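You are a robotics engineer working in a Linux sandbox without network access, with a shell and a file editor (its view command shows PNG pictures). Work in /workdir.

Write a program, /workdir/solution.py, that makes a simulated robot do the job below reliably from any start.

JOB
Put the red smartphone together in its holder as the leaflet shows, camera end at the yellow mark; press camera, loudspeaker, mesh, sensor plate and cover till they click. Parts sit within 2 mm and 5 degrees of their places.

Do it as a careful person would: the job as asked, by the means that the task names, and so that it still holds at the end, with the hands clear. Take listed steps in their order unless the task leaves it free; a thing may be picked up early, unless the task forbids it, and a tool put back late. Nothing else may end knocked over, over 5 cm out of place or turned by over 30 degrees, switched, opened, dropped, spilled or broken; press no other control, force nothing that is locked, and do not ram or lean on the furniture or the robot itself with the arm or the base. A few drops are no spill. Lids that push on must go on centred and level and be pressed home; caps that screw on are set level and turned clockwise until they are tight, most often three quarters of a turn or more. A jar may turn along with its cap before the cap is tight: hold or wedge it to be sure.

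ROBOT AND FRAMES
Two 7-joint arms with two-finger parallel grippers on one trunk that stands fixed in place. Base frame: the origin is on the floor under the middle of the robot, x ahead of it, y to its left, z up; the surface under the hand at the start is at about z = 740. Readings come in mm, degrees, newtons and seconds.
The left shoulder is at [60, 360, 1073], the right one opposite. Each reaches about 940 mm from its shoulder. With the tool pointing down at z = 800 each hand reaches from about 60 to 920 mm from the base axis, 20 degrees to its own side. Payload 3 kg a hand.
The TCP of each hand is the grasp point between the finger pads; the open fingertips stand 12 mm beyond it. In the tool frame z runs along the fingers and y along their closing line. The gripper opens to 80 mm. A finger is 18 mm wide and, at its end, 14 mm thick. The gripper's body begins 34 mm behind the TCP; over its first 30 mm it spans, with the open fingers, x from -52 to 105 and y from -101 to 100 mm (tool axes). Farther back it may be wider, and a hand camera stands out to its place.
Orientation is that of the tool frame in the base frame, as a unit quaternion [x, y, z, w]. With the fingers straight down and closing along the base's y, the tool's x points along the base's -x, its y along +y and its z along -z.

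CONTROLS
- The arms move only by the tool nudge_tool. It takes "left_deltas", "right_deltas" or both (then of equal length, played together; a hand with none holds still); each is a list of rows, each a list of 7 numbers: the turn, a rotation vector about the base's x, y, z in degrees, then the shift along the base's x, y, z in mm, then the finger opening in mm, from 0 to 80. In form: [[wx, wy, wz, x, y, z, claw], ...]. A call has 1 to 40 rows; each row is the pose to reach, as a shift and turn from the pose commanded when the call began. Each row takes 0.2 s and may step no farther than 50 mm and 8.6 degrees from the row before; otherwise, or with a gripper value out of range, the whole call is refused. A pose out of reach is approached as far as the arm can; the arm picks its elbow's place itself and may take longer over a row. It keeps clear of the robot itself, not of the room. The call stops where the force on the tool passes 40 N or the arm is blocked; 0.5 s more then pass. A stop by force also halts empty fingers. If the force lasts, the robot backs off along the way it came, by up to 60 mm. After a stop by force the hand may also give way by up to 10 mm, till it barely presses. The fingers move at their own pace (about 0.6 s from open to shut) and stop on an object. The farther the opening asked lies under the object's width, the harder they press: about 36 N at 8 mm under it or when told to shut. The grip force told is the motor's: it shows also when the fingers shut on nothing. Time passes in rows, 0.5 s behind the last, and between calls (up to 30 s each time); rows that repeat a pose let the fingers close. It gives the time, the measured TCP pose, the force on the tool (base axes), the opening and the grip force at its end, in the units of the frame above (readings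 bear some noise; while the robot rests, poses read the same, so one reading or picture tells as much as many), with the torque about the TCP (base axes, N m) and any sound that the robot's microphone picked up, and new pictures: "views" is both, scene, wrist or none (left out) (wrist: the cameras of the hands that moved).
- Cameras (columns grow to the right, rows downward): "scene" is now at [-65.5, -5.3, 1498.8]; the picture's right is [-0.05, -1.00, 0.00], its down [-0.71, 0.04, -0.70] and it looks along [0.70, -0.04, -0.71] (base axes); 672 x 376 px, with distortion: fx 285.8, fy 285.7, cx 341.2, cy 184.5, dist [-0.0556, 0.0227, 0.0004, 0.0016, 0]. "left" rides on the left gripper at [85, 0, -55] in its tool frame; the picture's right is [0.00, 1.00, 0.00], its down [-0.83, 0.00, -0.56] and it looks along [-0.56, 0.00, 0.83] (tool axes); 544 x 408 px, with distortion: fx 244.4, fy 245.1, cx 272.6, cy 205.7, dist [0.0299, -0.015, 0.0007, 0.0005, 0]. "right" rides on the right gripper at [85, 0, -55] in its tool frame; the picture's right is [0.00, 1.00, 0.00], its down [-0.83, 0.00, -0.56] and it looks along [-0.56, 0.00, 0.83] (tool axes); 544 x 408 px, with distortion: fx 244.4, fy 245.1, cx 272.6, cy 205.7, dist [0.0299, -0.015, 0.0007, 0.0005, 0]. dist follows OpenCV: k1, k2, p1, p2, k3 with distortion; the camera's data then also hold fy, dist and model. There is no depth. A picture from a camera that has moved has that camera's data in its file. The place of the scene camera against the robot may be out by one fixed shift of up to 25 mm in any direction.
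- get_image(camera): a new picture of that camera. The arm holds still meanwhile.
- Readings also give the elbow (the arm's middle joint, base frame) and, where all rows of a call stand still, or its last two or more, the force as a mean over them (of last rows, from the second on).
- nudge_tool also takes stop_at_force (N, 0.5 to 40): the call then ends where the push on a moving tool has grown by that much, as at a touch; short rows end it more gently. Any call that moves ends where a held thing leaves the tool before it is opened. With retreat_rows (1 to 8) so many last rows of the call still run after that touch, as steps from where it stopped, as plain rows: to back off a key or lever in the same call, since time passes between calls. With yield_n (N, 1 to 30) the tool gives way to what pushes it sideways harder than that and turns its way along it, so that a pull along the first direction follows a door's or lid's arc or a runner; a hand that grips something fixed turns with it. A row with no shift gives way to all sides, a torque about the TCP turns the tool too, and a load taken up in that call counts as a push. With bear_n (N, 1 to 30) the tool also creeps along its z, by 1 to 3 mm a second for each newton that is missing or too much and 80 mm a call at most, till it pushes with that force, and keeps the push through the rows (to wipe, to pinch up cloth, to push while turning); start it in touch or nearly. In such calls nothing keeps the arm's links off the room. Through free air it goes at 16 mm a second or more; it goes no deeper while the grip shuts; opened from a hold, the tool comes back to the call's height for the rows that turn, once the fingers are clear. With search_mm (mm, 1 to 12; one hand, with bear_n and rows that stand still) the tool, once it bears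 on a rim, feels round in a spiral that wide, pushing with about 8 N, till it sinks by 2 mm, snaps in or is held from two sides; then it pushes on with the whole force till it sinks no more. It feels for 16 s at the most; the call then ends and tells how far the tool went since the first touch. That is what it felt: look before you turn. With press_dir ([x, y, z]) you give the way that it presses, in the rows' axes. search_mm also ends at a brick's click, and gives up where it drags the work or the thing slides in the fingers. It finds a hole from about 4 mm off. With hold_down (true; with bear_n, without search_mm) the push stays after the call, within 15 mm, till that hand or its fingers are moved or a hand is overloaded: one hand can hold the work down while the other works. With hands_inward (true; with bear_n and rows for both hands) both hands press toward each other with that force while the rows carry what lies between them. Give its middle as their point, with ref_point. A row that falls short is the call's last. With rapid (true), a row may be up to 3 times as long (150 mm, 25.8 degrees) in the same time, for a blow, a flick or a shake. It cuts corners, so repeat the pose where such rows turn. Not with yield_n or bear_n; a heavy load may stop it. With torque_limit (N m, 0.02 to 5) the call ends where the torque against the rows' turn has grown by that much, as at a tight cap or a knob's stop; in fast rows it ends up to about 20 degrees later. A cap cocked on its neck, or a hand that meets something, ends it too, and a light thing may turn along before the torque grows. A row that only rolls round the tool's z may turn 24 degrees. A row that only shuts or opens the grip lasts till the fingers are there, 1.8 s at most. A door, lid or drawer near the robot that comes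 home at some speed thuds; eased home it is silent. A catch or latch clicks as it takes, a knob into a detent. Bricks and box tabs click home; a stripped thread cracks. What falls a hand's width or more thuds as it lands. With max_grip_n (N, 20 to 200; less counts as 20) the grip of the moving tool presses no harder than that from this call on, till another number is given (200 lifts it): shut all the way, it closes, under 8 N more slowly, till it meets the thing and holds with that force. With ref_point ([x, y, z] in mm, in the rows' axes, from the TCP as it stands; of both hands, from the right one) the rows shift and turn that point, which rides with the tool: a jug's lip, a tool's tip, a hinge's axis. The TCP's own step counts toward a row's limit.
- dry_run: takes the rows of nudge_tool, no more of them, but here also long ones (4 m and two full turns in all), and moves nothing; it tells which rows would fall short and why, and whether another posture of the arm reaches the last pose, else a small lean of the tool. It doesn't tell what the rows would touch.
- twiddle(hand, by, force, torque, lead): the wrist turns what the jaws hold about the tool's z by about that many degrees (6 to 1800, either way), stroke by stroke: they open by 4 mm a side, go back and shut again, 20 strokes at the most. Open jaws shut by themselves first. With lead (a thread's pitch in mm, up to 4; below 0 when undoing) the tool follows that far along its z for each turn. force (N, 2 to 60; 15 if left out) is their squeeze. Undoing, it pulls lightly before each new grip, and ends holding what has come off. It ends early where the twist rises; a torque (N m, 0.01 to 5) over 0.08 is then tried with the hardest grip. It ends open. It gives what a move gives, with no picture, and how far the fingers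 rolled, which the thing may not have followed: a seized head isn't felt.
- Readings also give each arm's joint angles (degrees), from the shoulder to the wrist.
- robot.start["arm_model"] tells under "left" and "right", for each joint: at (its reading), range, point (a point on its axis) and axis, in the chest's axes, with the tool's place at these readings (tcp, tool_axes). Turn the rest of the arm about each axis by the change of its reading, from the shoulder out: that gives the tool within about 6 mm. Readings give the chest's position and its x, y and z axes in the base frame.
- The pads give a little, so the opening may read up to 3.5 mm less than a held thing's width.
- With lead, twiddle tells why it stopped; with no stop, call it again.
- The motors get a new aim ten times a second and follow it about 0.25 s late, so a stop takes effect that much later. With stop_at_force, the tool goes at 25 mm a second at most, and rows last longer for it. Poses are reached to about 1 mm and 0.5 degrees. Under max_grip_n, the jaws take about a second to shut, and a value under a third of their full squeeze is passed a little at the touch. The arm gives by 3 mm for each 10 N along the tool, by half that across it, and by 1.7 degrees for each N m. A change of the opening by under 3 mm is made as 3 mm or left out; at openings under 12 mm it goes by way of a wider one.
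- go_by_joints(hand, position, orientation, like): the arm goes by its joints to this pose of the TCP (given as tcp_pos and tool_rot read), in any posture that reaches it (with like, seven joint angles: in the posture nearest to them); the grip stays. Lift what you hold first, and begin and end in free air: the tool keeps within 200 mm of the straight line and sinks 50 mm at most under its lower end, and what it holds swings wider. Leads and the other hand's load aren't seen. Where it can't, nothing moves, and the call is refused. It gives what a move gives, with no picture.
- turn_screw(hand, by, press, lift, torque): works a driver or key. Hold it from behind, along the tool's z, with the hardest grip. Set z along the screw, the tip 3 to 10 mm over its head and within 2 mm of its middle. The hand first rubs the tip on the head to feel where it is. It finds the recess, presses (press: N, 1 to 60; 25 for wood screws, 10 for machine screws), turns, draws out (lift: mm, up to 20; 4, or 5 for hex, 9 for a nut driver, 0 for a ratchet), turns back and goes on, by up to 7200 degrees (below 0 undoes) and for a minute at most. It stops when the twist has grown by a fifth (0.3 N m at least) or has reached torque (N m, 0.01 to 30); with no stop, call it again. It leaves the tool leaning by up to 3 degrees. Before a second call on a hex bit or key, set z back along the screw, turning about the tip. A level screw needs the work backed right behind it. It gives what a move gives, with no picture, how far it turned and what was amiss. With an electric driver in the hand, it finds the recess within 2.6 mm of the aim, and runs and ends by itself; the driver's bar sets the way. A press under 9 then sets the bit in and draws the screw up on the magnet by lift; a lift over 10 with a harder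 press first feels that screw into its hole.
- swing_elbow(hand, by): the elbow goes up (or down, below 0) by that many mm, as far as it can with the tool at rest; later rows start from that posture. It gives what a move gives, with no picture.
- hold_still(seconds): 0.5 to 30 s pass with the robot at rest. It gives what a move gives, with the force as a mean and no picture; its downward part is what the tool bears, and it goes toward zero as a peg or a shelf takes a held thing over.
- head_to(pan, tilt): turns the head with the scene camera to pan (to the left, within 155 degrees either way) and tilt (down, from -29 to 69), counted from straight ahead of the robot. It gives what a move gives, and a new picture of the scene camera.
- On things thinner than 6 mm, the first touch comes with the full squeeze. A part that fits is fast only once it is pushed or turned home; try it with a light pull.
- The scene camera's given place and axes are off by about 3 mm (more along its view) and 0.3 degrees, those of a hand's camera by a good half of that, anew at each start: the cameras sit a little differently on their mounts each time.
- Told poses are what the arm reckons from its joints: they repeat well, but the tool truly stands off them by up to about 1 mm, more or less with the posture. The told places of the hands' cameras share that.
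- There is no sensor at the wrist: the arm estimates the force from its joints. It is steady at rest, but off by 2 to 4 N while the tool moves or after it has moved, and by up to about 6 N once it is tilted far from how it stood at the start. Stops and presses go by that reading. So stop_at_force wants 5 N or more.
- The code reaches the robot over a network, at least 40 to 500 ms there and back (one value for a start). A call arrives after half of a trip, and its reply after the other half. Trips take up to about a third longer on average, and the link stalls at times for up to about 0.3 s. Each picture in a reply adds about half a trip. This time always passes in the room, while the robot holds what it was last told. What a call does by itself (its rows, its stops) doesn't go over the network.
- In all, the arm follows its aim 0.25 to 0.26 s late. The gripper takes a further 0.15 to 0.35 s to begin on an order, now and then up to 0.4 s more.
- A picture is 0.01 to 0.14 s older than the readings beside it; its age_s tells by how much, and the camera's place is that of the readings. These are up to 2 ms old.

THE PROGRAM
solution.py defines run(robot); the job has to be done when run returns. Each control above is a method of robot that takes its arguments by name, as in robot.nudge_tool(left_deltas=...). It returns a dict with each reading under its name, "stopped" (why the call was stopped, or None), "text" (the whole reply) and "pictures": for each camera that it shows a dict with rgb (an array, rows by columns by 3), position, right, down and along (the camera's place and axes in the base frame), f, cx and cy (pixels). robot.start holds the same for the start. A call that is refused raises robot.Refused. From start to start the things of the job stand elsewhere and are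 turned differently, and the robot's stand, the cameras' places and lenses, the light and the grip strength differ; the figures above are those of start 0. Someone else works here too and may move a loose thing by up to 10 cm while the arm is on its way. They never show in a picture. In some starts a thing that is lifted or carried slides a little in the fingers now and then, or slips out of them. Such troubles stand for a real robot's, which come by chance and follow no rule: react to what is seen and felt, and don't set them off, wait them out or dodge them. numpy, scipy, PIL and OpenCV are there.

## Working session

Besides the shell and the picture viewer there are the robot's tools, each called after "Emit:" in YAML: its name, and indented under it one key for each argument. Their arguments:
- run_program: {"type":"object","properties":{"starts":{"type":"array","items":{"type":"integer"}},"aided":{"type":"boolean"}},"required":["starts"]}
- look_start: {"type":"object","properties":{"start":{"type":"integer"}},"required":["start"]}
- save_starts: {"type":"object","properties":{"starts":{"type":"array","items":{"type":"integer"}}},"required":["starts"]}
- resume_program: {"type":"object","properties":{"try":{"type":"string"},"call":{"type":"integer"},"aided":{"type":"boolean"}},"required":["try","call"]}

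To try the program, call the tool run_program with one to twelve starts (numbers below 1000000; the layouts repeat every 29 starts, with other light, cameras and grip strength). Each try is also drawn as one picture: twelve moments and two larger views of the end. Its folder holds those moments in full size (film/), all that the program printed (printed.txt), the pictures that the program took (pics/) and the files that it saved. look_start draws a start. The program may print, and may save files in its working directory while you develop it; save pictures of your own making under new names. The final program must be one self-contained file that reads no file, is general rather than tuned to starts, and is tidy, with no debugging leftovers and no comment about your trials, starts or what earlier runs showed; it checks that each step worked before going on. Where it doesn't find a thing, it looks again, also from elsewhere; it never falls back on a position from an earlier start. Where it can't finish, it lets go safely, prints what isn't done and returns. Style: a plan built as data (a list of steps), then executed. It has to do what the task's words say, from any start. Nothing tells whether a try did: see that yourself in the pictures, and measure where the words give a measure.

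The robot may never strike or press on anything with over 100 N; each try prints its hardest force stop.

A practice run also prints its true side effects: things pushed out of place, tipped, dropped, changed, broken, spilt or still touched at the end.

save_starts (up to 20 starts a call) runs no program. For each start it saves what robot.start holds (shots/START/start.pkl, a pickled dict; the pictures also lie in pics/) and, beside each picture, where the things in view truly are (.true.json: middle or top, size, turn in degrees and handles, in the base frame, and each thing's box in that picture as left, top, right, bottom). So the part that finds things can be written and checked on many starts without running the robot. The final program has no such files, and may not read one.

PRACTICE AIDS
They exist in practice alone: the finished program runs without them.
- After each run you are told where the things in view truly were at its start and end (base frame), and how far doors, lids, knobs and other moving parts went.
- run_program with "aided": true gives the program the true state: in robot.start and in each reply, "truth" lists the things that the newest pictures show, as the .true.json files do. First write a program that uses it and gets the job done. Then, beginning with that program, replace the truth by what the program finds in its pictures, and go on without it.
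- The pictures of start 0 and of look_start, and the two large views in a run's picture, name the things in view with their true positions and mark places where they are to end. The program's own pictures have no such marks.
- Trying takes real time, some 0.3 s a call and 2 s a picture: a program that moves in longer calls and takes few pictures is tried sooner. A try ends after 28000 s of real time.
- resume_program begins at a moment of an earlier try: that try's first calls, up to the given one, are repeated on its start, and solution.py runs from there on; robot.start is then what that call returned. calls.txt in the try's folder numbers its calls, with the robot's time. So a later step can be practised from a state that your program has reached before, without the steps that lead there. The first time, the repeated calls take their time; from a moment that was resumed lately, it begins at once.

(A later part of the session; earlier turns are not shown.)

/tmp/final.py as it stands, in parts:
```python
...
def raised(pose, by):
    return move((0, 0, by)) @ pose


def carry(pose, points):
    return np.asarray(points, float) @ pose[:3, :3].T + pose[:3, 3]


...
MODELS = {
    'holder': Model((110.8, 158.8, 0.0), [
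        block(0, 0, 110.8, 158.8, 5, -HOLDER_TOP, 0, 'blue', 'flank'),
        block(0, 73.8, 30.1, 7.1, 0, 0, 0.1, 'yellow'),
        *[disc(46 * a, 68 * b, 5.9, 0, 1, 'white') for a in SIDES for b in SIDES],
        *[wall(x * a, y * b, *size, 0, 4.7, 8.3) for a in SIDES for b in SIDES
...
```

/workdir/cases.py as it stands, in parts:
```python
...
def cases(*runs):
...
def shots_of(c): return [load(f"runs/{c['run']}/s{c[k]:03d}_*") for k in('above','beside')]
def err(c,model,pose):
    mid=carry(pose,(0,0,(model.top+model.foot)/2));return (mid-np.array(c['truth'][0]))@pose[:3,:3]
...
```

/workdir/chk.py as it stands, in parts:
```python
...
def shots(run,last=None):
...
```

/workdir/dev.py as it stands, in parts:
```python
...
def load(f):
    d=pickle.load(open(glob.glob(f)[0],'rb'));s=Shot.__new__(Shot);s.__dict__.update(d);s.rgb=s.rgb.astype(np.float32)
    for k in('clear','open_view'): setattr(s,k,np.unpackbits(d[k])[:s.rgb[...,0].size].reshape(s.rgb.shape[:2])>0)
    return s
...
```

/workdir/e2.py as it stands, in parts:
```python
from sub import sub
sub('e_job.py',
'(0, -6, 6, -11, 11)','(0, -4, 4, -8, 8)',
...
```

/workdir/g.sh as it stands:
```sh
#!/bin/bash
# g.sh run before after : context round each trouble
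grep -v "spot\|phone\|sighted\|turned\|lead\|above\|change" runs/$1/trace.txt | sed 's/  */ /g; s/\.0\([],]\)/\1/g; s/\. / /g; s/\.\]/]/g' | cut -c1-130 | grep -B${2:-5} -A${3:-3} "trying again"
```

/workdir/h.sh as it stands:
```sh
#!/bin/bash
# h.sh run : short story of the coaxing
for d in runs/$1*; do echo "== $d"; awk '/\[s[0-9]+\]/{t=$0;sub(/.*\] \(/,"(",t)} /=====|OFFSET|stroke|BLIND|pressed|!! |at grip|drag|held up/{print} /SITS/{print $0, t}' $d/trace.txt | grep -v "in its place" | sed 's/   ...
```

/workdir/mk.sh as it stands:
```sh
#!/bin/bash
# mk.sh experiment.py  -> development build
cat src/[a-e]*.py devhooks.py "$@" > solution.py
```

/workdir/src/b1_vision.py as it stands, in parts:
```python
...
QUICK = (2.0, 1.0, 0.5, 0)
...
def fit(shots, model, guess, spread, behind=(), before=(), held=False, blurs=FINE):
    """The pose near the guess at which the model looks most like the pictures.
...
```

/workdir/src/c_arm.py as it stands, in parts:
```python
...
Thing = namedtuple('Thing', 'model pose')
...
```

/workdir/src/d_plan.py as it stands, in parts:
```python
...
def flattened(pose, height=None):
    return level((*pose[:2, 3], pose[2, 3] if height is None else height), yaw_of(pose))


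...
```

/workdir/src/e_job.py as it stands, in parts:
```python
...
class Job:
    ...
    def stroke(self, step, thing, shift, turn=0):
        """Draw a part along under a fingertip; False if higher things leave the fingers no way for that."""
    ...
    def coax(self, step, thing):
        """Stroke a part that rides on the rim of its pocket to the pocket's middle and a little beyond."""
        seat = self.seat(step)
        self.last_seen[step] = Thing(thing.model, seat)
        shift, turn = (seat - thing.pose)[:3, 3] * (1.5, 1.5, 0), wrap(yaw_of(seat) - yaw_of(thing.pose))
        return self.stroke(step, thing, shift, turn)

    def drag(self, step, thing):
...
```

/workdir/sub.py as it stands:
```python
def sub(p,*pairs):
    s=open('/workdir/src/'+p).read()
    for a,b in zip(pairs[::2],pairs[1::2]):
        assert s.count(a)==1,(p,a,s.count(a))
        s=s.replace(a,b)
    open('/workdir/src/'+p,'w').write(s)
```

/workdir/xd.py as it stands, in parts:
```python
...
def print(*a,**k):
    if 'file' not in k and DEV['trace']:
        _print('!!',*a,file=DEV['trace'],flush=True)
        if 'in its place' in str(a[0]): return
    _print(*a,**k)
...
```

Emit:
run_program:
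  starts: [102,100,101,104]
  aided: true

```text
start 102: the program ran to its end; ended at 692 s after 313 calls; force stops 0; side effects: none; picture: runs/034_start102/film.png
truly, at the start (base frame, mm): compact phone frame middle [728.0, 289.0, 752.0], turned -88.0 degrees; earpiece middle [686.0, -123.0, 752.0], turned -90.0 degrees; vibration motor middle [636.0, -120.0, 752.0], turned -96.0 degrees; charging port board middle [738.0, -126.0, 752.0], turned -96.0 degrees; small main board middle [844.0, -131.0, 752.0], turned -91.0 degrees; compact battery middle [833.0, -49.0, 753.0], turned -95.0 degrees; twin camera middle [759.0, -45.0, 753.0], turned -97.0 degrees; loudspeaker middle [703.0, -41.0, 752.0], turned -90.0 degrees; slotted speaker mesh middle [647.0, -38.0, 751.0], turned -93.0 degrees; fingerprint sensor plate middle [790.0, -128.0, 750.0], turned -95.0 degrees; compact back cover middle [602.0, 128.0, 745.0], turned -13.0 degrees; new small screen middle [640.0, -270.0, 752.0], turned -90.0 degrees; parts mat middle [728.0, -270.0, 745.0], turned -90.0 degrees; parts mat middle [740.0, -86.0, 745.0], turned -93.0 degrees; parts mat middle [728.0, 245.0, 745.0], turned -90.0 degrees; keypad middle [712.0, -405.0, 762.0], turned -90.0 degrees
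truly, at the end (base frame, mm): compact phone frame middle [748.0, 70.0, 754.0], turned -90.0 degrees; compact back cover middle [748.0, 70.0, 759.0], turned -90.0 degrees; keypad middle [712.0, -405.0, 762.0], turned -90.0 degrees; new small screen middle [640.0, -270.0, 752.0], turned -90.0 degrees; front cover middle [738.0, -405.0, 760.0], turned -90.0 degrees; cracked small screen middle [764.0, -405.0, 760.0], turned -90.0 degrees; red scrap tray middle [738.0, -535.0, 751.0], turned -90.0 degrees; parts mat middle [728.0, -270.0, 745.0], turned -90.0 degrees; parts mat middle [728.0, 245.0, 745.0], turned -90.0 degrees
late False
calls 313 real 529

start 100: the program ran to its end; ended at 701 s after 315 calls; force stops 0; side effects: none; picture: runs/034_start100/film.png
truly, at the start (base frame, mm): compact phone frame middle [716.0, 292.0, 752.0], turned -89.0 degrees; earpiece middle [651.0, -158.0, 752.0], turned -85.0 degrees; vibration motor middle [601.0, -160.0, 752.0], turned -91.0 degrees; charging port board middle [703.0, -157.0, 752.0], turned -91.0 degrees; small main board middle [809.0, -154.0, 752.0], turned -86.0 degrees; compact battery middle [790.0, -72.0, 753.0], turned -90.0 degrees; twin camera middle [716.0, -75.0, 753.0], turned -92.0 degrees; loudspeaker middle [660.0, -76.0, 752.0], turned -85.0 degrees; slotted speaker mesh middle [604.0, -78.0, 751.0], turned -88.0 degrees; fingerprint sensor plate middle [755.0, -155.0, 750.0], turned -90.0 degrees; compact back cover middle [783.0, 171.0, 747.0], turned -80.0 degrees; new small screen middle [640.0, -270.0, 752.0], turned -90.0 degrees; parts mat middle [715.0, 248.0, 745.0], turned -91.0 degrees; parts mat middle [728.0, -270.0, 745.0], turned -90.0 degrees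; parts mat middle [702.0, -117.0, 745.0], turned -88.0 degrees; keypad middle [712.0, -405.0, 762.0], turned -90.0 degrees
truly, at the end (base frame, mm): compact phone frame middle [748.0, 70.0, 754.0], turned -90.0 degrees; compact back cover middle [748.0, 70.0, 759.0], turned -90.0 degrees; keypad middle [712.0, -405.0, 762.0], turned -90.0 degrees; new small screen middle [640.0, -270.0, 752.0], turned -90.0 degrees; front cover middle [738.0, -405.0, 760.0], turned -90.0 degrees; cracked small screen middle [764.0, -405.0, 760.0], turned -90.0 degrees; red scrap tray middle [738.0, -535.0, 751.0], turned -90.0 degrees; parts mat middle [728.0, -270.0, 745.0], turned -90.0 degrees; parts mat middle [715.0, 248.0, 745.0], turned -91.0 degrees
late False
calls 315 real 535

start 101: the program ran to its end; ended at 820 s after 329 calls; force stops 0; side effects: none; picture: runs/034_start101/film.png
truly, at the start (base frame, mm): compact phone frame middle [704.0, 170.0, 752.0], turned -75.0 degrees; earpiece middle [694.0, -233.0, 752.0], turned -83.0 degrees; vibration motor middle [644.0, -237.0, 752.0], turned -89.0 degrees; charging port board middle [745.0, -230.0, 752.0], turned -89.0 degrees; small main board middle [851.0, -222.0, 752.0], turned -84.0 degrees; compact battery middle [829.0, -142.0, 753.0], turned -88.0 degrees; twin camera middle [756.0, -147.0, 753.0], turned -90.0 degrees; loudspeaker middle [700.0, -151.0, 752.0], turned -83.0 degrees; slotted speaker mesh middle [644.0, -154.0, 751.0], turned -86.0 degrees; fingerprint sensor plate middle [797.0, -226.0, 750.0], turned -88.0 degrees; compact back cover middle [781.0, 89.0, 748.0], turned -66.0 degrees; parts mat middle [714.0, 127.0, 745.0], turned -77.0 degrees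; new small screen middle [640.0, -370.0, 752.0], turned -90.0 degrees; parts mat middle [728.0, -370.0, 745.0], turned -90.0 degrees; parts mat middle [743.0, -190.0, 745.0], turned -86.0 degrees; keypad middle [712.0, -505.0, 762.0], turned -90.0 degrees
truly, at the end (base frame, mm): compact phone frame middle [748.0, -30.0, 754.0], turned -90.0 degrees; compact back cover middle [748.0, -30.0, 759.0], turned -90.0 degrees; new small screen middle [640.0, -370.0, 752.0], turned -90.0 degrees; keypad middle [712.0, -505.0, 762.0], turned -90.0 degrees; parts mat middle [728.0, -370.0, 745.0], turned -90.0 degrees; front cover middle [738.0, -505.0, 760.0], turned -90.0 degrees; cracked small screen middle [764.0, -505.0, 760.0], turned -90.0 degrees; red scrap tray middle [738.0, -635.0, 751.0], turned -90.0 degrees; parts mat middle [742.0, -190.0, 745.0], turned -86.0 degrees; parts mat middle [714.0, 127.0, 745.0], turned -77.0 degrees
late True
loudspeaker: the fingers did not get down beside it; trying again
motor: the fingers did not get down beside it; trying again
motor: the fingers did not get down beside it; trying again
calls 329 real 659

start 104: the program ran to its end; ended at 775 s after 321 calls; force stops 0; side effects: none; picture: runs/034_start104/film.png
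truly, at the start (base frame, mm): compact phone frame middle [750.0, 188.0, 752.0], turned -91.0 degrees; earpiece middle [642.0, -252.0, 752.0], turned -88.0 degrees; vibration motor middle [592.0, -251.0, 752.0], turned -94.0 degrees; charging port board middle [694.0, -254.0, 752.0], turned -94.0 degrees; small main board middle [800.0, -256.0, 752.0], turned -89.0 degrees; compact battery middle [786.0, -174.0, 753.0], turned -93.0 degrees; twin camera middle [712.0, -172.0, 753.0], turned -95.0 degrees; loudspeaker middle [656.0, -171.0, 752.0], turned -88.0 degrees; slotted speaker mesh middle [600.0, -169.0, 751.0], turned -91.0 degrees; fingerprint sensor plate middle [746.0, -255.0, 750.0], turned -93.0 degrees; compact back cover middle [670.0, 80.0, 747.0], turned -114.0 degrees; new small screen middle [640.0, -370.0, 752.0], turned -90.0 degrees; parts mat middle [695.0, -214.0, 745.0], turned -91.0 degrees; parts mat middle [728.0, -370.0, 745.0], turned -90.0 degrees; parts mat middle [748.0, 144.0, 745.0], turned -93.0 degrees; keypad middle [712.0, -505.0, 762.0], turned -90.0 degrees
truly, at the end (base frame, mm): compact phone frame middle [748.0, -30.0, 754.0], turned -90.0 degrees; compact battery middle [738.0, -30.0, 758.0], turned -91.0 degrees; compact back cover middle [748.0, -30.0, 759.0], turned -90.0 degrees; new small screen middle [640.0, -370.0, 752.0], turned -90.0 degrees; keypad middle [712.0, -505.0, 762.0], turned -90.0 degrees; parts mat middle [728.0, -370.0, 745.0], turned -90.0 degrees; front cover middle [738.0, -505.0, 760.0], turned -90.0 degrees; cracked small screen middle [764.0, -505.0, 760.0], turned -90.0 degrees; parts mat middle [695.0, -214.0, 745.0], turned -91.0 degrees; red scrap tray middle [738.0, -635.0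, 751.0], turned -90.0 degrees
late True
camera: the fingers closed to 5.5 mm on it; trying again
calls 321 real 596
```

```bash
cd /workdir && ./h.sh 034_start101 | grep -v "OFFSET" | cut -c1-125;  ./h.sh 034_start104 | grep -v "OFFSET" | cut -c1-125 | sed -n '6,24p;/===== battery/,$p'
```

```text
== runs/034_start101
#19 ===== frame
#23 at grip left
!! late True
#35 SITS? [-0.01 0.42 0.38 0.18 -0.02 -0.03] proud 0.58 ([748, -30, 754], -90, 0, [752, 757])
#35 ===== camera
#40 at grip right
#53 SITS? [ 0.06 -0.2 1.36 1.15 0.23 4.78] proud 1.52 ([800, -16, 760], -85, 0, [756, 763])
#55 at grip right
#68 SITS? [-0.02 -0.04 1.45 0.52 0.12 0.16] proud 1.53 ([800, -17, 760], -90, 0, [756, 763])
#71 pressed 22 : snap
#74 ===== earpiece
#79 at grip right
#88 SITS? [ 3.2 -0.1 0.91 -0.05 -10.98 -3.52] proud 2.03 ([800, -40, 759], -94, 11, [755, 762])
#88 BLIND False
#88 ===== motor
#96 at grip right
#107 SITS? [-0.28 0.11 -0.37 0.55 2.44 -7.69] proud -0.1 ([800, -51, 758], -98, 0, [755, 760])
#107 BLIND False
#107 ===== loudspeaker
#111 at grip right
#121 SITS? [ 3.21 0.35 0.91 0.32 -6.27 0.1 ] proud 2.27 ([698, -47, 759], -90, 5, [755, 762])
#123 held up [ 0.37 0.76 -1.85 0.4 -0.13 -0.11] 0.3461422532068834
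!! loudspeaker: the fingers did not get down beside it; trying again
#128 SITS? [ 3.11 0.37 0.64 0.86 -4.56 0.24] proud 1.73 ([698, -47, 759], -90, 5, [755, 762])
#128 stroke left [-0.56 4.67 -0 ] [ 0 -0 4.85 4.56 0.87 89.8 ]
#135 SITS? [-0.58 -0.15 1.1 0.5 0.09 -0.4 ] proud 1.2 ([698, -44, 759], -90, 0, [756, 761])
#138 pressed 22 : snap
#140 ===== mesh
#144 at grip left
#176 SITS? [-2.6 2.72 0.87 1.61 -1.69 -1 ] proud 1.25 ([696, -41, 762], -91, 0, [760, 763])
#178 at grip right
#188 SITS? [ 0.37 0.2 1.08 1.21 -1.35 -0.27] proud 1.37 ([694, -44, 762], -91, 0, [760, 763])
#191 pressed 22 : snap
#193 ===== port board
#198 at grip right
#213 SITS? [-0.21 2.49 1.23 6.75 1.02 -0.9 ] proud 2.53 ([700, -17, 758], -91, 6, [755, 762])
#213 BLIND False
#213 ===== main board
#217 at grip right
#228 SITS? [-2.16 1.89 1.9 0.28 0.43 2.22] proud 2.14 ([781, -28, 759], -88, 0, [757, 761])
#228 stroke right [-2.82 -3.25 -0 ] [ 0.33 8.71 4.68 -0.44 -7.73 87.84]
#234 SITS? [-0.31 -0.14 0.09 0.34 0.12 0.25] proud 0.21 ([779, -30, 757], -90, 0, [755, 759])
#234 ===== sensor plate
#238 at grip right
#248 SITS? [-0.33 0.13 1.46 0.51 -0.09 0.21] proud 1.6 ([780, -29, 761], -89, 0, [758, 763])
#251 pressed 22 : snap
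#253 ===== battery
#258 at grip right
#271 SITS? [-1.34 -2.4 1.67 -3.42 0.06 -3.43] proud 3.36 ([735, -29, 760], -93, 4, [755, 765])
#271 stroke right [ 3.61 -2 -0 ] [ 0 0 5.6 -0.16 -3.41 93.43]
#277 SITS? [ 0.04 0.24 0 0.2 0.15 -0.07] proud 0.17 ([739, -30, 758], -90, 0, [755, 761])
#277 ===== earpiece
#279 SITS? [-2.59 0.39 0.31 0.15 8.28 -0.1 ] proud 1.15 ([801, -35, 759], -90, 11, [755, 762])
#279 stroke right [-0.58 -3.89 -0 ] [ 7.73 8.73 7.34 -8.36 -7.76 91.25]
#286 SITS? [-0.06 0.44 -0.28 1.06 1.1 0.22] proud -0.05 ([801, -37, 758], -90, 0, [755, 760])
#286 ===== motor
#288 SITS? [-0.43 0.13 -0.67 0.72 2.51 6.58] proud -0.35 ([800, -51, 758], -84, 0, [755, 760])
#290 held up [ 0.41 1.36 -4.61 0.06 -0.18 0.08] -3.7847855691309435
!! motor: the fingers did not get down beside it; trying again
#295 SITS? [-0.38 -0.14 -0.65 -0.67 1.7 4.37] proud -0.43 ([800, -51, 758], -87, 0, [755, 760])
#297 held up [ 0.16 1.38 -3.99 -0.04 0.02 -0.18] -3.4552352987353903
!! motor: the fingers did not get down beside it; trying again
#302 SITS? [-0.08 -0.1 -0.75 -0.71 2.58 3.42] proud -0.45 ([800, -51, 758], -88, 0, [755, 760])
#302 ===== port board
#304 SITS? [-0.17 -0.24 0.05 -0.57 1.49 0.18] proud 0.46 ([698, -17, 757], -90, 0, [755, 760])
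#304 ===== battery
#306 SITS? [ 0.09 -0.15 -0 0.24 0.04 -0.01] proud 0.13 ([738, -30, 758], -90, 0, [755, 761])
#306 ===== cover
#311 at grip left
#321 SITS? [ 0.07 -0.16 1.03 0.35 0.15 -0.07] proud 1.48 ([748, -30, 760], -90, 0, [755, 765])
#324 pressed 22
#325 pressed 30 : snap
!! calls 329
#32 ===== camera
#40 at grip right
#50 SITS? [ 0.05 -3.63 0.99 -10.66 -0.02 1.2 ] proud 2.19 ([797, -17, 760], -89, 10, [755, 764])
#52 at grip right
!! camera: the fingers closed to 5.5 mm on it; trying again
#63 at grip right
#76 SITS? [-0.01 -0.3 1.22 -0.31 -0.08 0.04] proud 1.27 ([800, -17, 760], -90, 0, [756, 763])
#79 pressed 22 : snap
#82 ===== earpiece
#86 at grip right
#101 SITS? [-2.29 0.41 0.72 -1.8 11.09 -2.63] proud 2.04 ([800, -35, 759], -93, 10, [755, 762])
#101 BLIND False
#101 ===== motor
#105 at grip right
#118 SITS? [ 0.63 1.67 0.58 8.71 -0.61 -4.49] proud 1.58 ([801, -52, 759], -95, 9, [755, 762])
#118 BLIND False
#118 ===== loudspeaker
#122 at grip right
#139 SITS? [ 2.16 -1.35 1.4 -0.96 -1.83 -1.36] proud 1.93 ([697, -46, 759], -92, 2, [756, 762])
#262 ===== battery
#266 at grip right
#279 SITS? [-0.8 1.43 0.61 1.9 0.42 1.86] proud 1.71 ([739, -29, 759], -88, 2, [755, 763])
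#279 stroke right [-2.15 -1.18 -0 ] [ 0 0 5.6 -0.45 1.89 88.13]
#286 SITS? [ 0.01 -0.54 -0.11 -0.01 0.31 0.06] proud 0.03 ([737, -30, 758], -90, 0, [755, 761])
#286 ===== earpiece
#288 SITS? [-0.45 0.53 -0.28 -0.8 0.75 -0.12] proud -0.11 ([800, -36, 758], -91, 0, [755, 760])
#288 ===== motor
#290 SITS? [-0.26 -0.34 -0.43 -1.58 0.4 3.5 ] proud -0.22 ([799, -50, 758], -88, 0, [755, 760])
#290 ===== port board
#292 SITS? [-0.03 2.21 1.09 6.34 -0.23 -1.02] proud 2.13 ([700, -16, 758], -91, 6, [755, 761])
#292 stroke right [-3.31 -0.03 -0 ] [ 0 -0 4.3 0.29 6.33 91.04]
#299 SITS? [-0.35 -0.7 -0.05 0.16 -0.41 0.44] proud 0.06 ([698, -16, 757], -90, 0, [755, 760])
#299 ===== battery
#301 SITS? [ 0.16 0.27 -0.39 0.26 0.33 -0.62] proud -0.12 ([738, -30, 758], -91, 0, [755, 761])
#301 ===== cover
#305 at grip right
#315 SITS? [ 0.14 -0.51 0.91 0.3 0.11 -0.06] proud 1.29 ([748, -30, 760], -90, 0, [755, 765])
#318 pressed 22 : snap
!! calls 321
```

```bash
cd /workdir && cat > e3.py <<'E'
from sub import sub
sub('e_job.py',
'''        return self.stroke(step, thing, shift, turn)
''','''        return self.stroke(step, Thing(thing.model, raised(thing.pose, max(0, (seat - thing.pose)[2, 3]))), shift, turn)
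''')
E
python e3.py
cat > t40.py <<'E'
from cases import *
C=[c for c in cases(*sys.argv[2:]) if c['seen'] and c['roll']==0 and c['seen'][0]==0 and c['truth'][2]==0 and c['truth'][3][0] in(750,748) and c['part'] not in('frame','cover','battery','main board','sensor plate')]
out=[]
for c in C:
    m=MODELS[c['part']]
    try: shots=shots_of(c)
    except Exception: continue
    if np.abs(err(c,m,c['pose'])).max()>6: continue
    p=c['pose'];R=shots[1].tips[:3,:3]
    est=[p,fit(shots[:1],m,p,[2,2,0,0,0,0],blurs=QUICK).pose,fit(shots[:1],m,flattened(p,750),[2,2,0,0,0,0],blurs=QUICK).pose,fit(shots,m,flattened(p,750),[2,2,0.3,0,0,0],blurs=QUICK).pose]
    out.append((c['run'],c['part'],[(carry(e,(0,0,(m.top+m.foot)/2))-c['truth'][0])@R for e in est]))
pickle.dump(out,open(sys.argv[1],'wb'))
E
(timeout 500 python t40.py r1.pkl 032 033 034 030 &  timeout 500 python t40.py r2.pkl 029 027; wait); python - <<'E'
import pickle,numpy as np
np.set_printoptions(precision=2,suppress=True,linewidth=200)
O=sum((pickle.load(open(f'/workdir/r{k}.pkl','rb')) for k in(1,2)),[]);A=np.array([o[2] for o in O]);print(A.shape)
for k in range(4): print(k,'mean',A[:,k].mean(0),'sd',A[:,k].std(0),'max',np.abs(A[:,k]).max(0),'n>1.5',(np.abs(A[:,k,0])>1.5).sum())
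for o in sorted(O,key=lambda o:-abs(o[2][0][0]))[:8]: print(o[0],o[1],np.array(o[2])[:,0],np.array(o[2])[0,2])
E
```

```text
(205, 4, 3)
0 mean [-0.07 -0.04  0.56] sd [0.61 0.4  0.6 ] max [2.68 1.27 2.32] n>1.5 3
1 mean [-0.08 -0.04  0.56] sd [0.61 0.42 0.6 ] max [2.72 1.35 2.32] n>1.5 3
2 mean [-0.03 -0.04  0.4 ] sd [0.57 0.42 0.13] max [1.75 1.39 0.55] n>1.5 3
3 mean [-0.1  -0.04  0.58] sd [0.59 0.4  0.55] max [2.52 1.28 2.3 ] n>1.5 3
032_start107 earpiece [2.68 2.72 1.72 2.52] -1.7380462511381614
029_start42 earpiece [1.67 1.65 1.75 1.61] 0.8160652967913276
029_start42 loudspeaker [1.53 1.51 1.49 1.53] 0.34608765938710756
027_start57 earpiece [-1.42 -1.43 -1.39 -1.45] 0.6557590165388689
033_start102 earpiece [-1.4  -1.42 -0.76 -1.35] 2.1321757929711134
034_start101 mesh [1.26 1.23 0.52 0.4 ] -0.90638319559669
030_start64 camera [-1.2  -1.22 -0.85 -1.19] 1.2595678789194313
029_start48 earpiece [-1.19 -1.19 -1.32 -1.17] -0.04487002656727343
```

```bash
cd /workdir && sed -i 's/^SEED=0/SEED=3/' xf.py && ./mk.sh xd.py xf.py && python -c "import ast;ast.parse(open('solution.py').read())"
```

```text
(no output)
```

Emit:
run_program:
  starts: [107,112,108,115]
  aided: true

```text
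start 107: the program ran to its end; ended at 1227 s after 426 calls; force stops 0; side effects: none; picture: runs/035_start107/film.png
truly, at the start (base frame, mm): compact phone frame middle [794.0, 274.0, 752.0], turned -104.0 degrees; earpiece middle [703.0, -141.0, 752.0], turned -85.0 degrees; vibration motor middle [653.0, -143.0, 752.0], turned -91.0 degrees; charging port board middle [755.0, -140.0, 752.0], turned -91.0 degrees; small main board middle [860.0, -136.0, 752.0], turned -86.0 degrees; compact battery middle [842.0, -55.0, 753.0], turned -90.0 degrees; twin camera middle [768.0, -57.0, 753.0], turned -92.0 degrees; loudspeaker middle [712.0, -59.0, 752.0], turned -85.0 degrees; slotted speaker mesh middle [656.0, -61.0, 751.0], turned -88.0 degrees; fingerprint sensor plate middle [807.0, -138.0, 750.0], turned -90.0 degrees; compact back cover middle [830.0, 161.0, 748.0], turned 92.0 degrees; new small screen middle [640.0, -270.0, 752.0], turned -90.0 degrees; parts mat middle [728.0, -270.0, 745.0], turned -90.0 degrees; parts mat middle [753.0, -100.0, 745.0], turned -88.0 degrees; keypad middle [712.0, -405.0, 762.0], turned -90.0 degrees; front cover middle [738.0, -405.0, 760.0], turned -90.0 degrees
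truly, at the end (base frame, mm): compact phone frame middle [748.0, 70.0, 754.0], turned -90.0 degrees; compact back cover middle [748.0, 70.0, 759.0], turned -90.0 degrees; keypad middle [712.0, -405.0, 762.0], turned -90.0 degrees; new small screen middle [640.0, -270.0, 752.0], turned -90.0 degrees; front cover middle [738.0, -405.0, 760.0], turned -90.0 degrees; cracked small screen middle [764.0, -405.0, 760.0], turned -90.0 degrees; red scrap tray middle [738.0, -535.0, 751.0], turned -90.0 degrees; parts mat middle [728.0, -270.0, 745.0], turned -90.0 degrees; parts mat middle [781.0, 231.0, 745.0], turned -106.0 degrees
frame: the left arm stopped in row 0: the held thing left the tool; trying again
earpiece: the left arm stopped in row 0: the held thing left the tool; trying again
earpiece: the fingers did not get down beside it; trying again
motor: the left arm stopped in row 0: the held thing left the tool; trying again
mesh: the fingers closed to 0.0 mm on it; trying again
mesh: the right arm stopped in row 0: the held thing left the tool; trying again
port board: the right arm stopped in row 0: the held thing left the tool; trying again
main board: the right arm stopped in row 0: the held thing left the tool; trying again
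sensor plate: the right arm stopped in row 0: the held thing left the tool; trying again
battery: the right arm stopped in row 0: the held thing left the tool; trying again
cover: the left arm stopped in row 0: the held thing left the tool; trying again
calls 426 real 919

start 112: the program ran to its end; ended at 1608 s after 493 calls; force stops 1, the hardest at 40 N; side effects: none; picture: runs/035_start112/film.png
truly, at the start (base frame, mm): compact phone frame middle [641.0, 181.0, 752.0], turned -88.0 degrees; earpiece middle [627.0, -213.0, 752.0], turned -88.0 degrees; vibration motor middle [577.0, -212.0, 752.0], turned -94.0 degrees; charging port board middle [679.0, -214.0, 752.0], turned -94.0 degrees; small main board middle [785.0, -216.0, 752.0], turned -89.0 degrees; compact battery middle [770.0, -134.0, 753.0], turned -93.0 degrees; twin camera middle [696.0, -133.0, 753.0], turned -95.0 degrees; loudspeaker middle [640.0, -132.0, 752.0], turned -88.0 degrees; slotted speaker mesh middle [584.0, -130.0, 751.0], turned -91.0 degrees; fingerprint sensor plate middle [731.0, -215.0, 750.0], turned -93.0 degrees; compact back cover middle [685.0, 73.0, 748.0], turned 123.0 degrees; new small screen middle [640.0, -370.0, 752.0], turned -90.0 degrees; parts mat middle [679.0, -174.0, 745.0], turned -91.0 degrees; parts mat middle [728.0, -370.0, 745.0], turned -90.0 degrees; parts mat middle [641.0, 137.0, 745.0], turned -90.0 degrees; keypad middle [712.0, -505.0, 762.0], turned -90.0 degrees
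truly, at the end (base frame, mm): compact phone frame middle [748.0, -30.0, 754.0], turned -90.0 degrees; earpiece middle [800.0, -37.0, 758.0], turned -89.0 degrees; vibration motor middle [800.0, -50.0, 758.0], turned -90.0 degrees; charging port board middle [698.0, -17.0, 757.0], turned -90.0 degrees; small main board middle [779.0, -30.0, 757.0], turned -90.0 degrees; compact battery middle [737.0, -30.0, 758.0], turned -90.0 degrees; twin camera middle [800.0, -16.0, 759.0], turned -89.0 degrees; loudspeaker middle [698.0, -44.0, 758.0], turned -90.0 degrees; slotted speaker mesh middle [694.0, -44.0, 761.0], turned -89.0 degrees; compact back cover middle [748.0, -30.0, 759.0], turned -90.0 degrees; new small screen middle [640.0, -370.0, 752.0], turned -90.0 degrees; keypad middle [712.0, -505.0, 762.0], turned -90.0 degrees; front cover middle [738.0, -505.0, 760.0], turned -90.0 degrees; parts mat middle [728.0, -370.0, 745.0], turned -90.0 degrees; cracked small screen middle [764.0, -505.0, 760.0], turned -90.0 degrees; red scrap tray middle [738.0, -635.0, 751.0], turned -90.0 degrees
frame: the left arm stopped in row 0: the held thing left the tool; trying again
camera: the right arm stopped in row 0: the held thing left the tool; trying again
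earpiece: the right arm stopped in row 0: the held thing left the tool; trying again
motor: the right arm stopped in row 0: the held thing left the tool; trying again
loudspeaker: the right arm stopped in row 0: the held thing left the tool; trying again
mesh: the right arm stopped in row 0: the held thing left the tool; trying again
port board: the right arm stopped in row 0: the held thing left the tool; trying again
main board: the right arm stopped in row 0: the held thing left the tool; trying again
sensor plate: the right arm stopped in row 0: the held thing left the tool; trying again
cover: the right arm stopped in row 0: the held thing left the tool; trying again
calls 493 real 1341

start 108: the program ran to its end; ended at 895 s after 321 calls; force stops 0; side effects: none; picture: runs/035_start108/film.png
truly, at the start (base frame, mm): compact phone frame middle [723.0, 234.0, 752.0], turned -87.0 degrees; earpiece middle [644.0, -190.0, 752.0], turned -87.0 degrees; vibration motor middle [594.0, -190.0, 752.0], turned -93.0 degrees; charging port board middle [696.0, -190.0, 752.0], turned -93.0 degrees; small main board middle [802.0, -189.0, 752.0], turned -88.0 degrees; compact battery middle [786.0, -107.0, 753.0], turned -92.0 degrees; twin camera middle [712.0, -108.0, 753.0], turned -94.0 degrees; loudspeaker middle [656.0, -108.0, 752.0], turned -87.0 degrees; slotted speaker mesh middle [600.0, -108.0, 751.0], turned -90.0 degrees; fingerprint sensor plate middle [748.0, -190.0, 750.0], turned -92.0 degrees; compact back cover middle [604.0, 109.0, 747.0], turned -85.0 degrees; new small screen middle [640.0, -320.0, 752.0], turned -90.0 degrees; parts mat middle [696.0, -150.0, 745.0], turned -90.0 degrees; parts mat middle [728.0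, -320.0, 745.0], turned -90.0 degrees; parts mat middle [723.0, 190.0, 745.0], turned -89.0 degrees; keypad middle [712.0, -455.0, 762.0], turned -90.0 degrees
truly, at the end (base frame, mm): compact phone frame middle [748.0, 20.0, 754.0], turned -90.0 degrees; earpiece middle [800.0, 13.0, 758.0], turned -89.0 degrees; vibration motor middle [799.0, 0.0, 758.0], turned -90.0 degrees; charging port board middle [698.0, 33.0, 757.0], turned -89.0 degrees; small main board middle [779.0, 20.0, 757.0], turned -90.0 degrees; compact battery middle [738.0, 20.0, 758.0], turned -90.0 degrees; twin camera middle [800.0, 33.0, 759.0], turned -90.0 degrees; loudspeaker middle [698.0, 6.0, 758.0], turned -90.0 degrees; slotted speaker mesh middle [694.0, 6.0, 761.0], turned -91.0 degrees; fingerprint sensor plate middle [779.0, 20.0, 760.0], turned -90.0 degrees; compact back cover middle [748.0, 20.0, 759.0], turned -90.0 degrees; new small screen middle [640.0, -320.0, 752.0], turned -90.0 degrees; keypad middle [712.0, -455.0, 762.0], turned -90.0 degrees; front cover middle [738.0, -455.0, 760.0], turned -90.0 degrees; cracked small screen middle [764.0, -455.0, 760.0], turned -90.0 degrees; parts mat middle [728.0, -320.0, 745.0], turned -90.0 degrees
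earpiece: the left arm stopped in row 0: the held thing left the tool; trying again
motor: the left arm stopped in row 0: the held thing left the tool; trying again
mesh: the left arm stopped in row 0: the held thing left the tool; trying again
port board: the right arm stopped in row 0: the held thing left the tool; trying again
main board: the right arm stopped in row 0: the held thing left the tool; trying again
calls 321 real 713

start 115: the program ran to its end; ended at 886 s after 258 calls; force stops 0; side effects: none; picture: runs/035_start115/film.png
truly, at the start (base frame, mm): compact phone frame middle [526.0, 131.0, 752.0], turned -50.0 degrees; earpiece middle [759.0, -178.0, 752.0], turned -45.0 degrees; vibration motor middle [722.0, -211.0, 752.0], turned -51.0 degrees; charging port board middle [797.0, -143.0, 752.0], turned -51.0 degrees; small main board middle [876.0, -72.0, 752.0], turned -46.0 degrees; compact battery middle [809.0, -22.0, 753.0], turned -50.0 degrees; twin camera middle [754.0, -71.0, 753.0], turned -52.0 degrees; loudspeaker middle [713.0, -109.0, 752.0], turned -45.0 degrees; slotted speaker mesh middle [671.0, -147.0, 751.0], turned -48.0 degrees; fingerprint sensor plate middle [836.0, -108.0, 750.0], turned -50.0 degrees; compact back cover middle [531.0, -8.0, 747.0], turned 123.0 degrees; parts mat middle [553.0, 97.0, 745.0], turned -52.0 degrees; parts mat middle [770.0, -113.0, 745.0], turned -48.0 degrees
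truly, at the end (base frame, mm): compact phone frame middle [691.0, 12.0, 754.0], turned -45.0 degrees; earpiece middle [734.0, 44.0, 758.0], turned -45.0 degrees; vibration motor middle [743.0, 35.0, 758.0], turned -46.0 degrees; compact battery middle [685.0, 5.0, 758.0], turned -45.0 degrees; twin camera middle [719.0, 59.0, 759.0], turned -45.0 degrees; compact back cover middle [691.0, 12.0, 759.0], turned -45.0 degrees; parts mat middle [553.0, 97.0, 745.0], turned -52.0 degrees; new small screen middle [856.0, -304.0, 752.0], turned -45.0 degrees
camera: the right arm stopped in row 0: the held thing left the tool; trying again
motor: the right arm stopped in row 0: the held thing left the tool; trying again
mesh: the right arm stopped in row 0: the held thing left the tool; trying again
main board: the right arm stopped in row 0: the held thing left the tool; trying again
battery: the right arm stopped in row 0: the held thing left the tool; trying again
cover: the right arm stopped in row 0: the held thing left the tool; trying again
calls 258 real 726
```

```bash
cd /workdir && grep -n "passed its limit" runs/035_start112/log.txt | cut -c1-330; n=$(grep "passed its limit" runs/035_start112/log.txt | head -1 | cut -d' ' -f1); grep -v "spot\|phone\|sighted\|turned\|lead\|above\|change" runs/035_start112/trace.txt | sed 's/  */ /g; s/\.0\([],]\)/\1/g; s/\. / /g; s/\.\]/]/g' | cut -c1-130 | awk -v n=${n#\#} '{k=substr($1,2)+0} k>n-22&&k<n+14'; echo; ./g.sh 035_start107 7 2 | grep -B8 -A3 "did not\|closed to"
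```

```text
469:#469 nudge_tool right t=1528.2 real=1270/0.7 (5, array([ 0. ,  0. , -0. ,  0. ,  0. ,  0. , 67.6])) {} at [569.6, -29.9, 753.4] F [1.9, -1.9, 0.5] w 63.4 0.1 right joints allow a turn about the tool's z of: [120.0, -280.0] | stops so far: 1, the hardest at 40 N | stopped in row 1 (right hand): the force on the tool passed it
#448 [s196] ([738, -31, 758], -90, 0, [755, 761])
#449 [s197] ([738, -31, 758], -90, 0, [755, 761])
#449 both 0 [737.61 -30.82 755.71 0.21 0.14 -90.01] 0.51 lift [0.06 0.1 ]
#449 SITS? [ 0.15 -0.36 0.19 0.21 0.14 0.06] proud 0.36
#449 ===== cover real 1164
#450 [s198] ([685, 73, 748], 123, 0, [743, 753])
#451 [s199] ([685, 73, 748], 123, 0, [743, 753])
#451 both 0 [684.73 73.04 743.02 0.12 0.28 123.37] 0.67 lift [0.14 0.13]
#454 at grip right [ 0 -19.2 4.2 0 0 -90 ] 0 72 0 [-0.44 0.25 -0.08 -0.25 -0.04 0.02]
#455 gap 57.1
#455 [s200] ([685, 73, 748], 123, 0, [743, 753])
#455 true-held [0.29 0 0.18] tilt 0 exp 0.3
#455 held [ 0.01 0 0.14 0.31 -0 0 ] 0.6
#457 DROP at [717.1, 17.8, 789.4]
#460 [s201] ([713, 17, 761], -176, 12, [743, 780])
#461 [s202] ([713, 17, 761], -176, 12, [743, 780])
#462 [s203] ([713, 17, 761], -176, 12, [743, 780])
#462 both 0 [711.02 18.74 748.28 -5.87 0.94 2.73] 0.26 lift [0.48 6.34]
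#464 at grip right [ 0 -0.15 6.11 0 -5 90 ] 0 72 0 [ 0.07 -0.05 -0.03 -0.26 0.15 0.18]
#465 gap 57.4
#465 [s204] ([711, 18, 761], -178, 12, [743, 780])
#465 true-held [-1.34 0.03 7.73] tilt 12 exp 5.9
#465 held [-0.05 -0 1.77 -0.83 0 -0 ] 0.14
#466 aside [571.15 -29.97 741.07 0 0 -89.99]
#471 [s205] ([569, -30, 745], 90, 0, [740, 750])
#472 [s206] ([569, -30, 745], 90, 0, [740, 750])
#472 both 0 [568.94 -29.98 739.62 -0.03 -0.06 89.92] 0.43 lift [0.03 0.03]
#474 at grip right [ -0 0 4.2 0 0 -90 ] 0 72 0 [-0.31 -0.1 -0.08 -0.11 0.23 0.15]
#475 gap 57.1
#475 [s207] ([569, -30, 745], 90, 0, [740, 750])
#475 true-held [ 0.16 -0.22 0.58] tilt 0 exp 0.1
#475 held [-0.04 -0 0.55 0.06 -0 -0 ] 0.24
#478 [s208] ([748, -30, 771], -90, 1, [765, 776])
#478 true-held [ 0.29 -0.06 0.03] tilt 1 exp 0.3
#478 held [ 0.02 -0 -0.08 0.17 0 -0 ] 0.46
#482 placed None [-0.16 0.14 0.9 -0.11 0 0.24]

#71 DROP at [800.3, 66.5, 778.5]
!! earpiece: the left arm stopped in row 0: the held thing left the tool; trying again
#74 [s033] ([787, 35, 754], -89, 0, [752, 757])
#75 [s034] ([787, 35, 754], -89, 0, [752, 757])
#77 [s035] ([787, 35, 754], -89, 0, [752, 757])
#78 [s036] ([787, 35, 754], -89, 0, [752, 757])
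#78 both 0 [786.68 36.04 752.35 -0.91 0.81 91.39] 0.85 lift [0.08 0.1 ]
#81 held up [ 2.36 0.21 -1.86 0.08 -0.16 0.23] 0.8569187962297233
!! earpiece: the fingers did not get down beside it; trying again
#85 [s037] ([787, 35, 754], -89, 0, [752, 757])
#86 [s038] ([787, 35, 754], -89, 0, [752, 757])
--
--
--
!! loudspeaker: in its place
#159 ===== mesh real 317
#160 [s062] ([656, -61, 751], -88, 0, [750, 753])
#161 [s063] ([656, -61, 751], -88, 0, [750, 753])
#161 both 0 [656.03 -60.81 750.32 1.14 -0.09 92.03] 0.84 lift [0.02 0.06]
#163 at grip left [-3 -0 1.2 0 0 -0 ] 0 20 0 [ 0.05 -0.43 0.12 0.24 -0.25 -0.07]
#164 gap 0.0
!! mesh: the fingers closed to 0.0 mm on it; trying again
#168 [s064] ([658, -61, 751], -89, 0, [750, 753])
#169 [s065] ([658, -61, 751], -89, 0, [750, 753])
#169 both 0 [656.78 -60.3 749.69 8.66 -0.17 91.72] 0.7 lift [0.03 0.44]
```

```bash
cd /workdir && python fin.py && diff old/final_v1.py solution.py; cat fin.py
```

```text
long 1159 121 above, beside = (shot.moved(self.holder @ inv(self.phone_pos
1507 lines
282a283,285
>     def moved(self, by):
>         return Shot(self.picture, by @ self.camera, by @ self.tips, self.gap)
> 
754c757
< COVER = PLAN[-1]
---
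> FRAME, COVER = PLAN[0], PLAN[-1]
970a974,975
>         """Whether the part is down in its place; two fruitless moves leave less of a margin to the task's limits."""
>         shift, turn = (1.4, 3.5) if len(self.failed) < 2 else (1.8, 4.7)
973c978
<         return (self.at_seat(step, thing) and np.abs(off[:2]).max() < 1.4 and abs(off[5]) < 3.5
---
>         return (self.at_seat(step, thing) and np.abs(off[:2]).max() < shift and abs(off[5]) < turn
981,982c986,987
<     def see_phone(self, shots, in_front):
<         """Measure the phone anew; where it is missing or hidden, its holder stands for it."""
---
>     def phone_pose(self, shots, in_front):
>         """The phone as these pictures show it; where it is missing or hidden, its holder stands for it."""
988c993,996
<         self.holder = fit(shots, model, self.holder, [2, 2, 1, 0, 0, 2], behind, before, blurs=QUICK).pose
---
>         return fit(shots, model, self.holder, [2, 2, 1, 0, 0, 2], behind, before, blurs=QUICK).pose
> 
>     def see_phone(self, shots, in_front):
>         self.holder = self.phone_pose(shots, in_front)
1089a1098,1101
>         if 0 < best()[0] < 0.7:     # a row of slots also matches a slot or two off
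>             model, pose = best()[1]
>             nearby = [pose @ move((x, 0, 0)) for x in (-4.8, -2.4, 2.4, 4.8)]
>             consider(model, best_of([shot], model, nearby, behind), [3, 3, 0, 4, 4, 8])
1143c1155
<         (model, pose), shots = thing, [above, beside]
---
>         model, pose = thing
1145c1157,1160
<             self.see_phone(shots, [thing])
---
>             self.see_phone([above, beside], [thing])
>         if self.over_holder(pose):      # the two pictures have to agree on the phone
>             above, beside = (shot.moved(self.holder @ inv(self.phone_pose([shot], [thing]))) for shot in (above, beside))
>         shots = [above, beside]
1184c1199
<         return self.pinch(step, thing) or self.poke(carry(thing.pose, (0, 0, thing.model.top)))
---
>         return self.pinch(step, thing) or next(self.pokes(thing), None)
1186,1188c1201,1204
<     def poke(self, point):
<         """Shut fingers on a point; they lean where the arm needs that."""
<         for leans in ((0, -8, -15), range(20, 41, 5)):
---
>     def pokes(self, thing):
>         """The ways in which shut fingers reach the top of a part, the most upright first."""
>         point = carry(thing.pose, (0, 0, thing.model.top))
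>         for turn, aside, leans in product((0, 90, -90, 180), (0, -4, 4, -8, 8), ((0, -8, -15), range(20, 41, 5))):
1190,1191c1206,1207
<                 tips = (level(point, yaw_of(self.holder) + (-90 if lean > 0 else 90)) @ move(turn=(0, lean, 0))
<                         @ move((-LOWEST_EDGE * np.sign(lean), 0, 0)))
---
>                 tips = (level(point, yaw_of(self.holder) + turn + (-90 if lean > 0 else 90)) @ move(turn=(0, lean, 0))
>                         @ move((-LOWEST_EDGE * np.sign(lean), aside, 0)))
1193,1194c1209
<                     return Grip(arm, tips, 0, None, None)
<         return None
---
>                     yield Grip(arm, tips, 0, None, None)
1287d1301
<             arm.grip(0)
1291c1305
<                 if arm.gap > 2:
---
>                 if arm.gap > 2 and arm.squeeze > 4:
1361,1370c1375,1380
<     def drag(self, step, thing, grip):
<         """Draw a part along under a fingertip, toward a place where it can be gripped."""
<         arm, (model, pose) = grip.arm, thing
<         obstacles, points = self.obstacles(step, pose), carry(pose, underside(model)) + (0, 0, 1)
<         flat, room = flattened(pose, points[:, 2].min() - 1 - model.foot), min(0.5, obstacles.clearance(points))
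<         for length, turn in product((10, 25, 45, 80), (0, -30, 30, -60, 60, -90, 90, -135, 135, 180)):
<             shift = carry(level((0, 0, 0), heading(arm.shoulder - pose[:3, 3]) + turn), (length, 0, 0))
<             swept = np.vstack([points + share * shift for share in (0.25, 0.5, 0.75, 1)])
<             tried = any(np.linalg.norm(shift - other[:3, 3]) < 1 for other in self.failed)
<             if not tried and obstacles.clearance(swept) >= room and self.pinch(step, Thing(model, move(shift) @ flat)):
---
>     def stroke(self, step, thing, shift, turn=0):
>         """Draw a part along under a fingertip; False if higher things leave the fingers no way for that."""
>         obstacles = self.obstacles(step, thing.pose)
>         for grip in self.pokes(thing):
>             points = carry(grip.tips, hand_points(0))
>             if all(obstacles.lift(points + share * shift, TABLE) < 0.5 for share in np.linspace(0, 1, 5)):
1373c1383,1384
<             raise Impasse(f'the {step.part} cannot be gripped where it lies')
---
>             return False
>         arm = grip.arm
1376,1377c1387,1388
<         arm.play([arm.aim] * 4 + arm.line(arm.aim, move(1.3 * shift) @ arm.aim, 4), bear_n=6, press_dir=[0, 0, -1])
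<         self.last_seen[step] = Thing(model, move(shift) @ flat)
---
>         goal = level(arm.aim[:3, 3] + shift, turn) @ move(turn=turn_of(arm.aim))
>         arm.play([arm.aim] * 4 + arm.line(arm.aim, goal, 4), bear_n=6, press_dir=[0, 0, -1])
1378a1390,1414
>         return True
> 
>     def coax(self, step, thing):
>         """Stroke a part that rides on the rim of its pocket to the pocket's middle and a little beyond."""
>         seat = self.seat(step)
>         self.last_seen[step] = Thing(thing.model, seat)
>         shift, turn = (seat - thing.pose)[:3, 3] * (1.5, 1.5, 0), wrap(yaw_of(seat) - yaw_of(thing.pose))
>         return self.stroke(step, Thing(thing.model, raised(thing.pose, max(0, (seat - thing.pose)[2, 3]))), shift, turn)
> 
>     def drag(self, step, thing):
>         """Stroke a part toward a place where it can be gripped."""
>         model, pose = thing
>         obstacles, points = self.obstacles(step, pose), carry(pose, underside(model)) + (0, 0, 1)
>         flat, room = flattened(pose, points[:, 2].min() - 1 - model.foot), min(0.5, obstacles.clearance(points))
>         for length, turn in product((10, 25, 45, 80), (0, -30, 30, -60, 60, -90, 90, -135, 135, 180)):
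>             shift = carry(level((0, 0, 0), heading(-pose[:3, 3]) + turn), (length, 0, 0))
>             swept = np.vstack([points + share * shift for share in (0.25, 0.5, 0.75, 1)])
>             goal = Thing(model, move(shift) @ flat)
>             tried = any(np.linalg.norm(1.3 * shift - other[:3, 3]) < 1 for other in self.failed)
>             if not tried and obstacles.clearance(swept) >= room and self.pinch(step, goal):
>                 if self.stroke(step, thing, 1.3 * shift):
>                     self.last_seen[step] = goal
>                     return
>         del self.last_seen[step]
>         raise Trouble('the fingers cannot get at it')
1382c1418
<         if not (grip := self.poke(carry(self.seat(step), (0, 0, MODELS[step.part].top)))):
---
>         if not (grip := next(self.pokes(Thing(MODELS[step.part], self.seat(step))), None)):
1404c1440
<         if self.sits(step, thing):
---
>         if self.sits(step, thing) or (step.clicks and self.clicked() and self.at_seat(step, thing)):
1407c1443
<             if not step.clicks or any(arm.heard_click for arm in self.arms):
---
>             if not step.clicks or self.clicked():
1409,1412c1445,1450
<         if not (grip := self.choose(step, Thing(thing.model, steadied(*thing)))):
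<             raise Impasse(f'the {step.part} is out of reach')
<         if not grip.way:
<             self.drag(step, thing, grip)
---
>         if self.at_seat(step, thing) and step not in (FRAME, COVER):    # stroking and a new grip take turns
>             hemmed_in = self.seated.intersection(PLAN[PLAN.index(step):])
>             if (hemmed_in or len(self.failed) % 2 == step.clicks) and self.coax(step, thing):
>                 return False
>         if not (grip := self.pinch(step, Thing(thing.model, steadied(*thing)))):
>             self.drag(step, thing)
1424a1463,1465
> 
>     def clicked(self):
>         return any(arm.heard_click for arm in self.arms)
import glob,re,ast,sys
s=''.join(open(f).read() for f in sorted(glob.glob('/workdir/src/[a-e]*.py')))
s=s.replace("def say(*words):\n    pass\n\n\n","")
s=''.join(l for l in s.splitlines(True) if not re.search(r'(^\s*|: )say\(',l))
s=re.sub(r'\n+(# -{20})',r'\n\n\n\1',s)
tree=ast.parse(s)
open(sys.argv[1] if len(sys.argv)>1 else '/workdir/solution.py','w').write(s)
for n,l in enumerate(s.split('\n'),1):
    if len(l)>120: print('long',n,len(l),l.strip()[:60])
names=[n.id for n in ast.walk(tree) if isinstance(n,ast.Name) and isinstance(n.ctx,ast.Load)]+[n.attr for n in ast.walk(tree) if isinstance(n,ast.Attribute) and isinstance(n.ctx,ast.Load)]
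for n in ast.walk(tree):
    if isinstance(n,(ast.FunctionDef,ast.ClassDef)) and n.name not in names and n.name not in('run','__init__'): print('unused def',n.name)
    if isinstance(n,ast.Attribute) and isinstance(n.ctx,ast.Store) and n.attr not in names: print('unused attr',n.attr)
    if isinstance(n,ast.alias) and (n.asname or n.name) not in names: print('unused import',n.name)
    if isinstance(n,ast.FunctionDef):
        used={m.id for m in ast.walk(n) if isinstance(m,ast.Name) and isinstance(m.ctx,ast.Load)}
        for v in {m.id for m in ast.walk(n) if isinstance(m,ast.Name) and isinstance(m.ctx,ast.Store)}|{a.arg for a in n.args.args}:
            if v not in used and v not in('_','self'): print('unused local',n.name,v)
for n in tree.body:
    if isinstance(n,ast.Assign):
        for m in ast.walk(n.targets[0]):
            if isinstance(m,ast.Name) and m.id not in names: print('unused const',m.id)
print(len(s.split('\n')),'lines')
```

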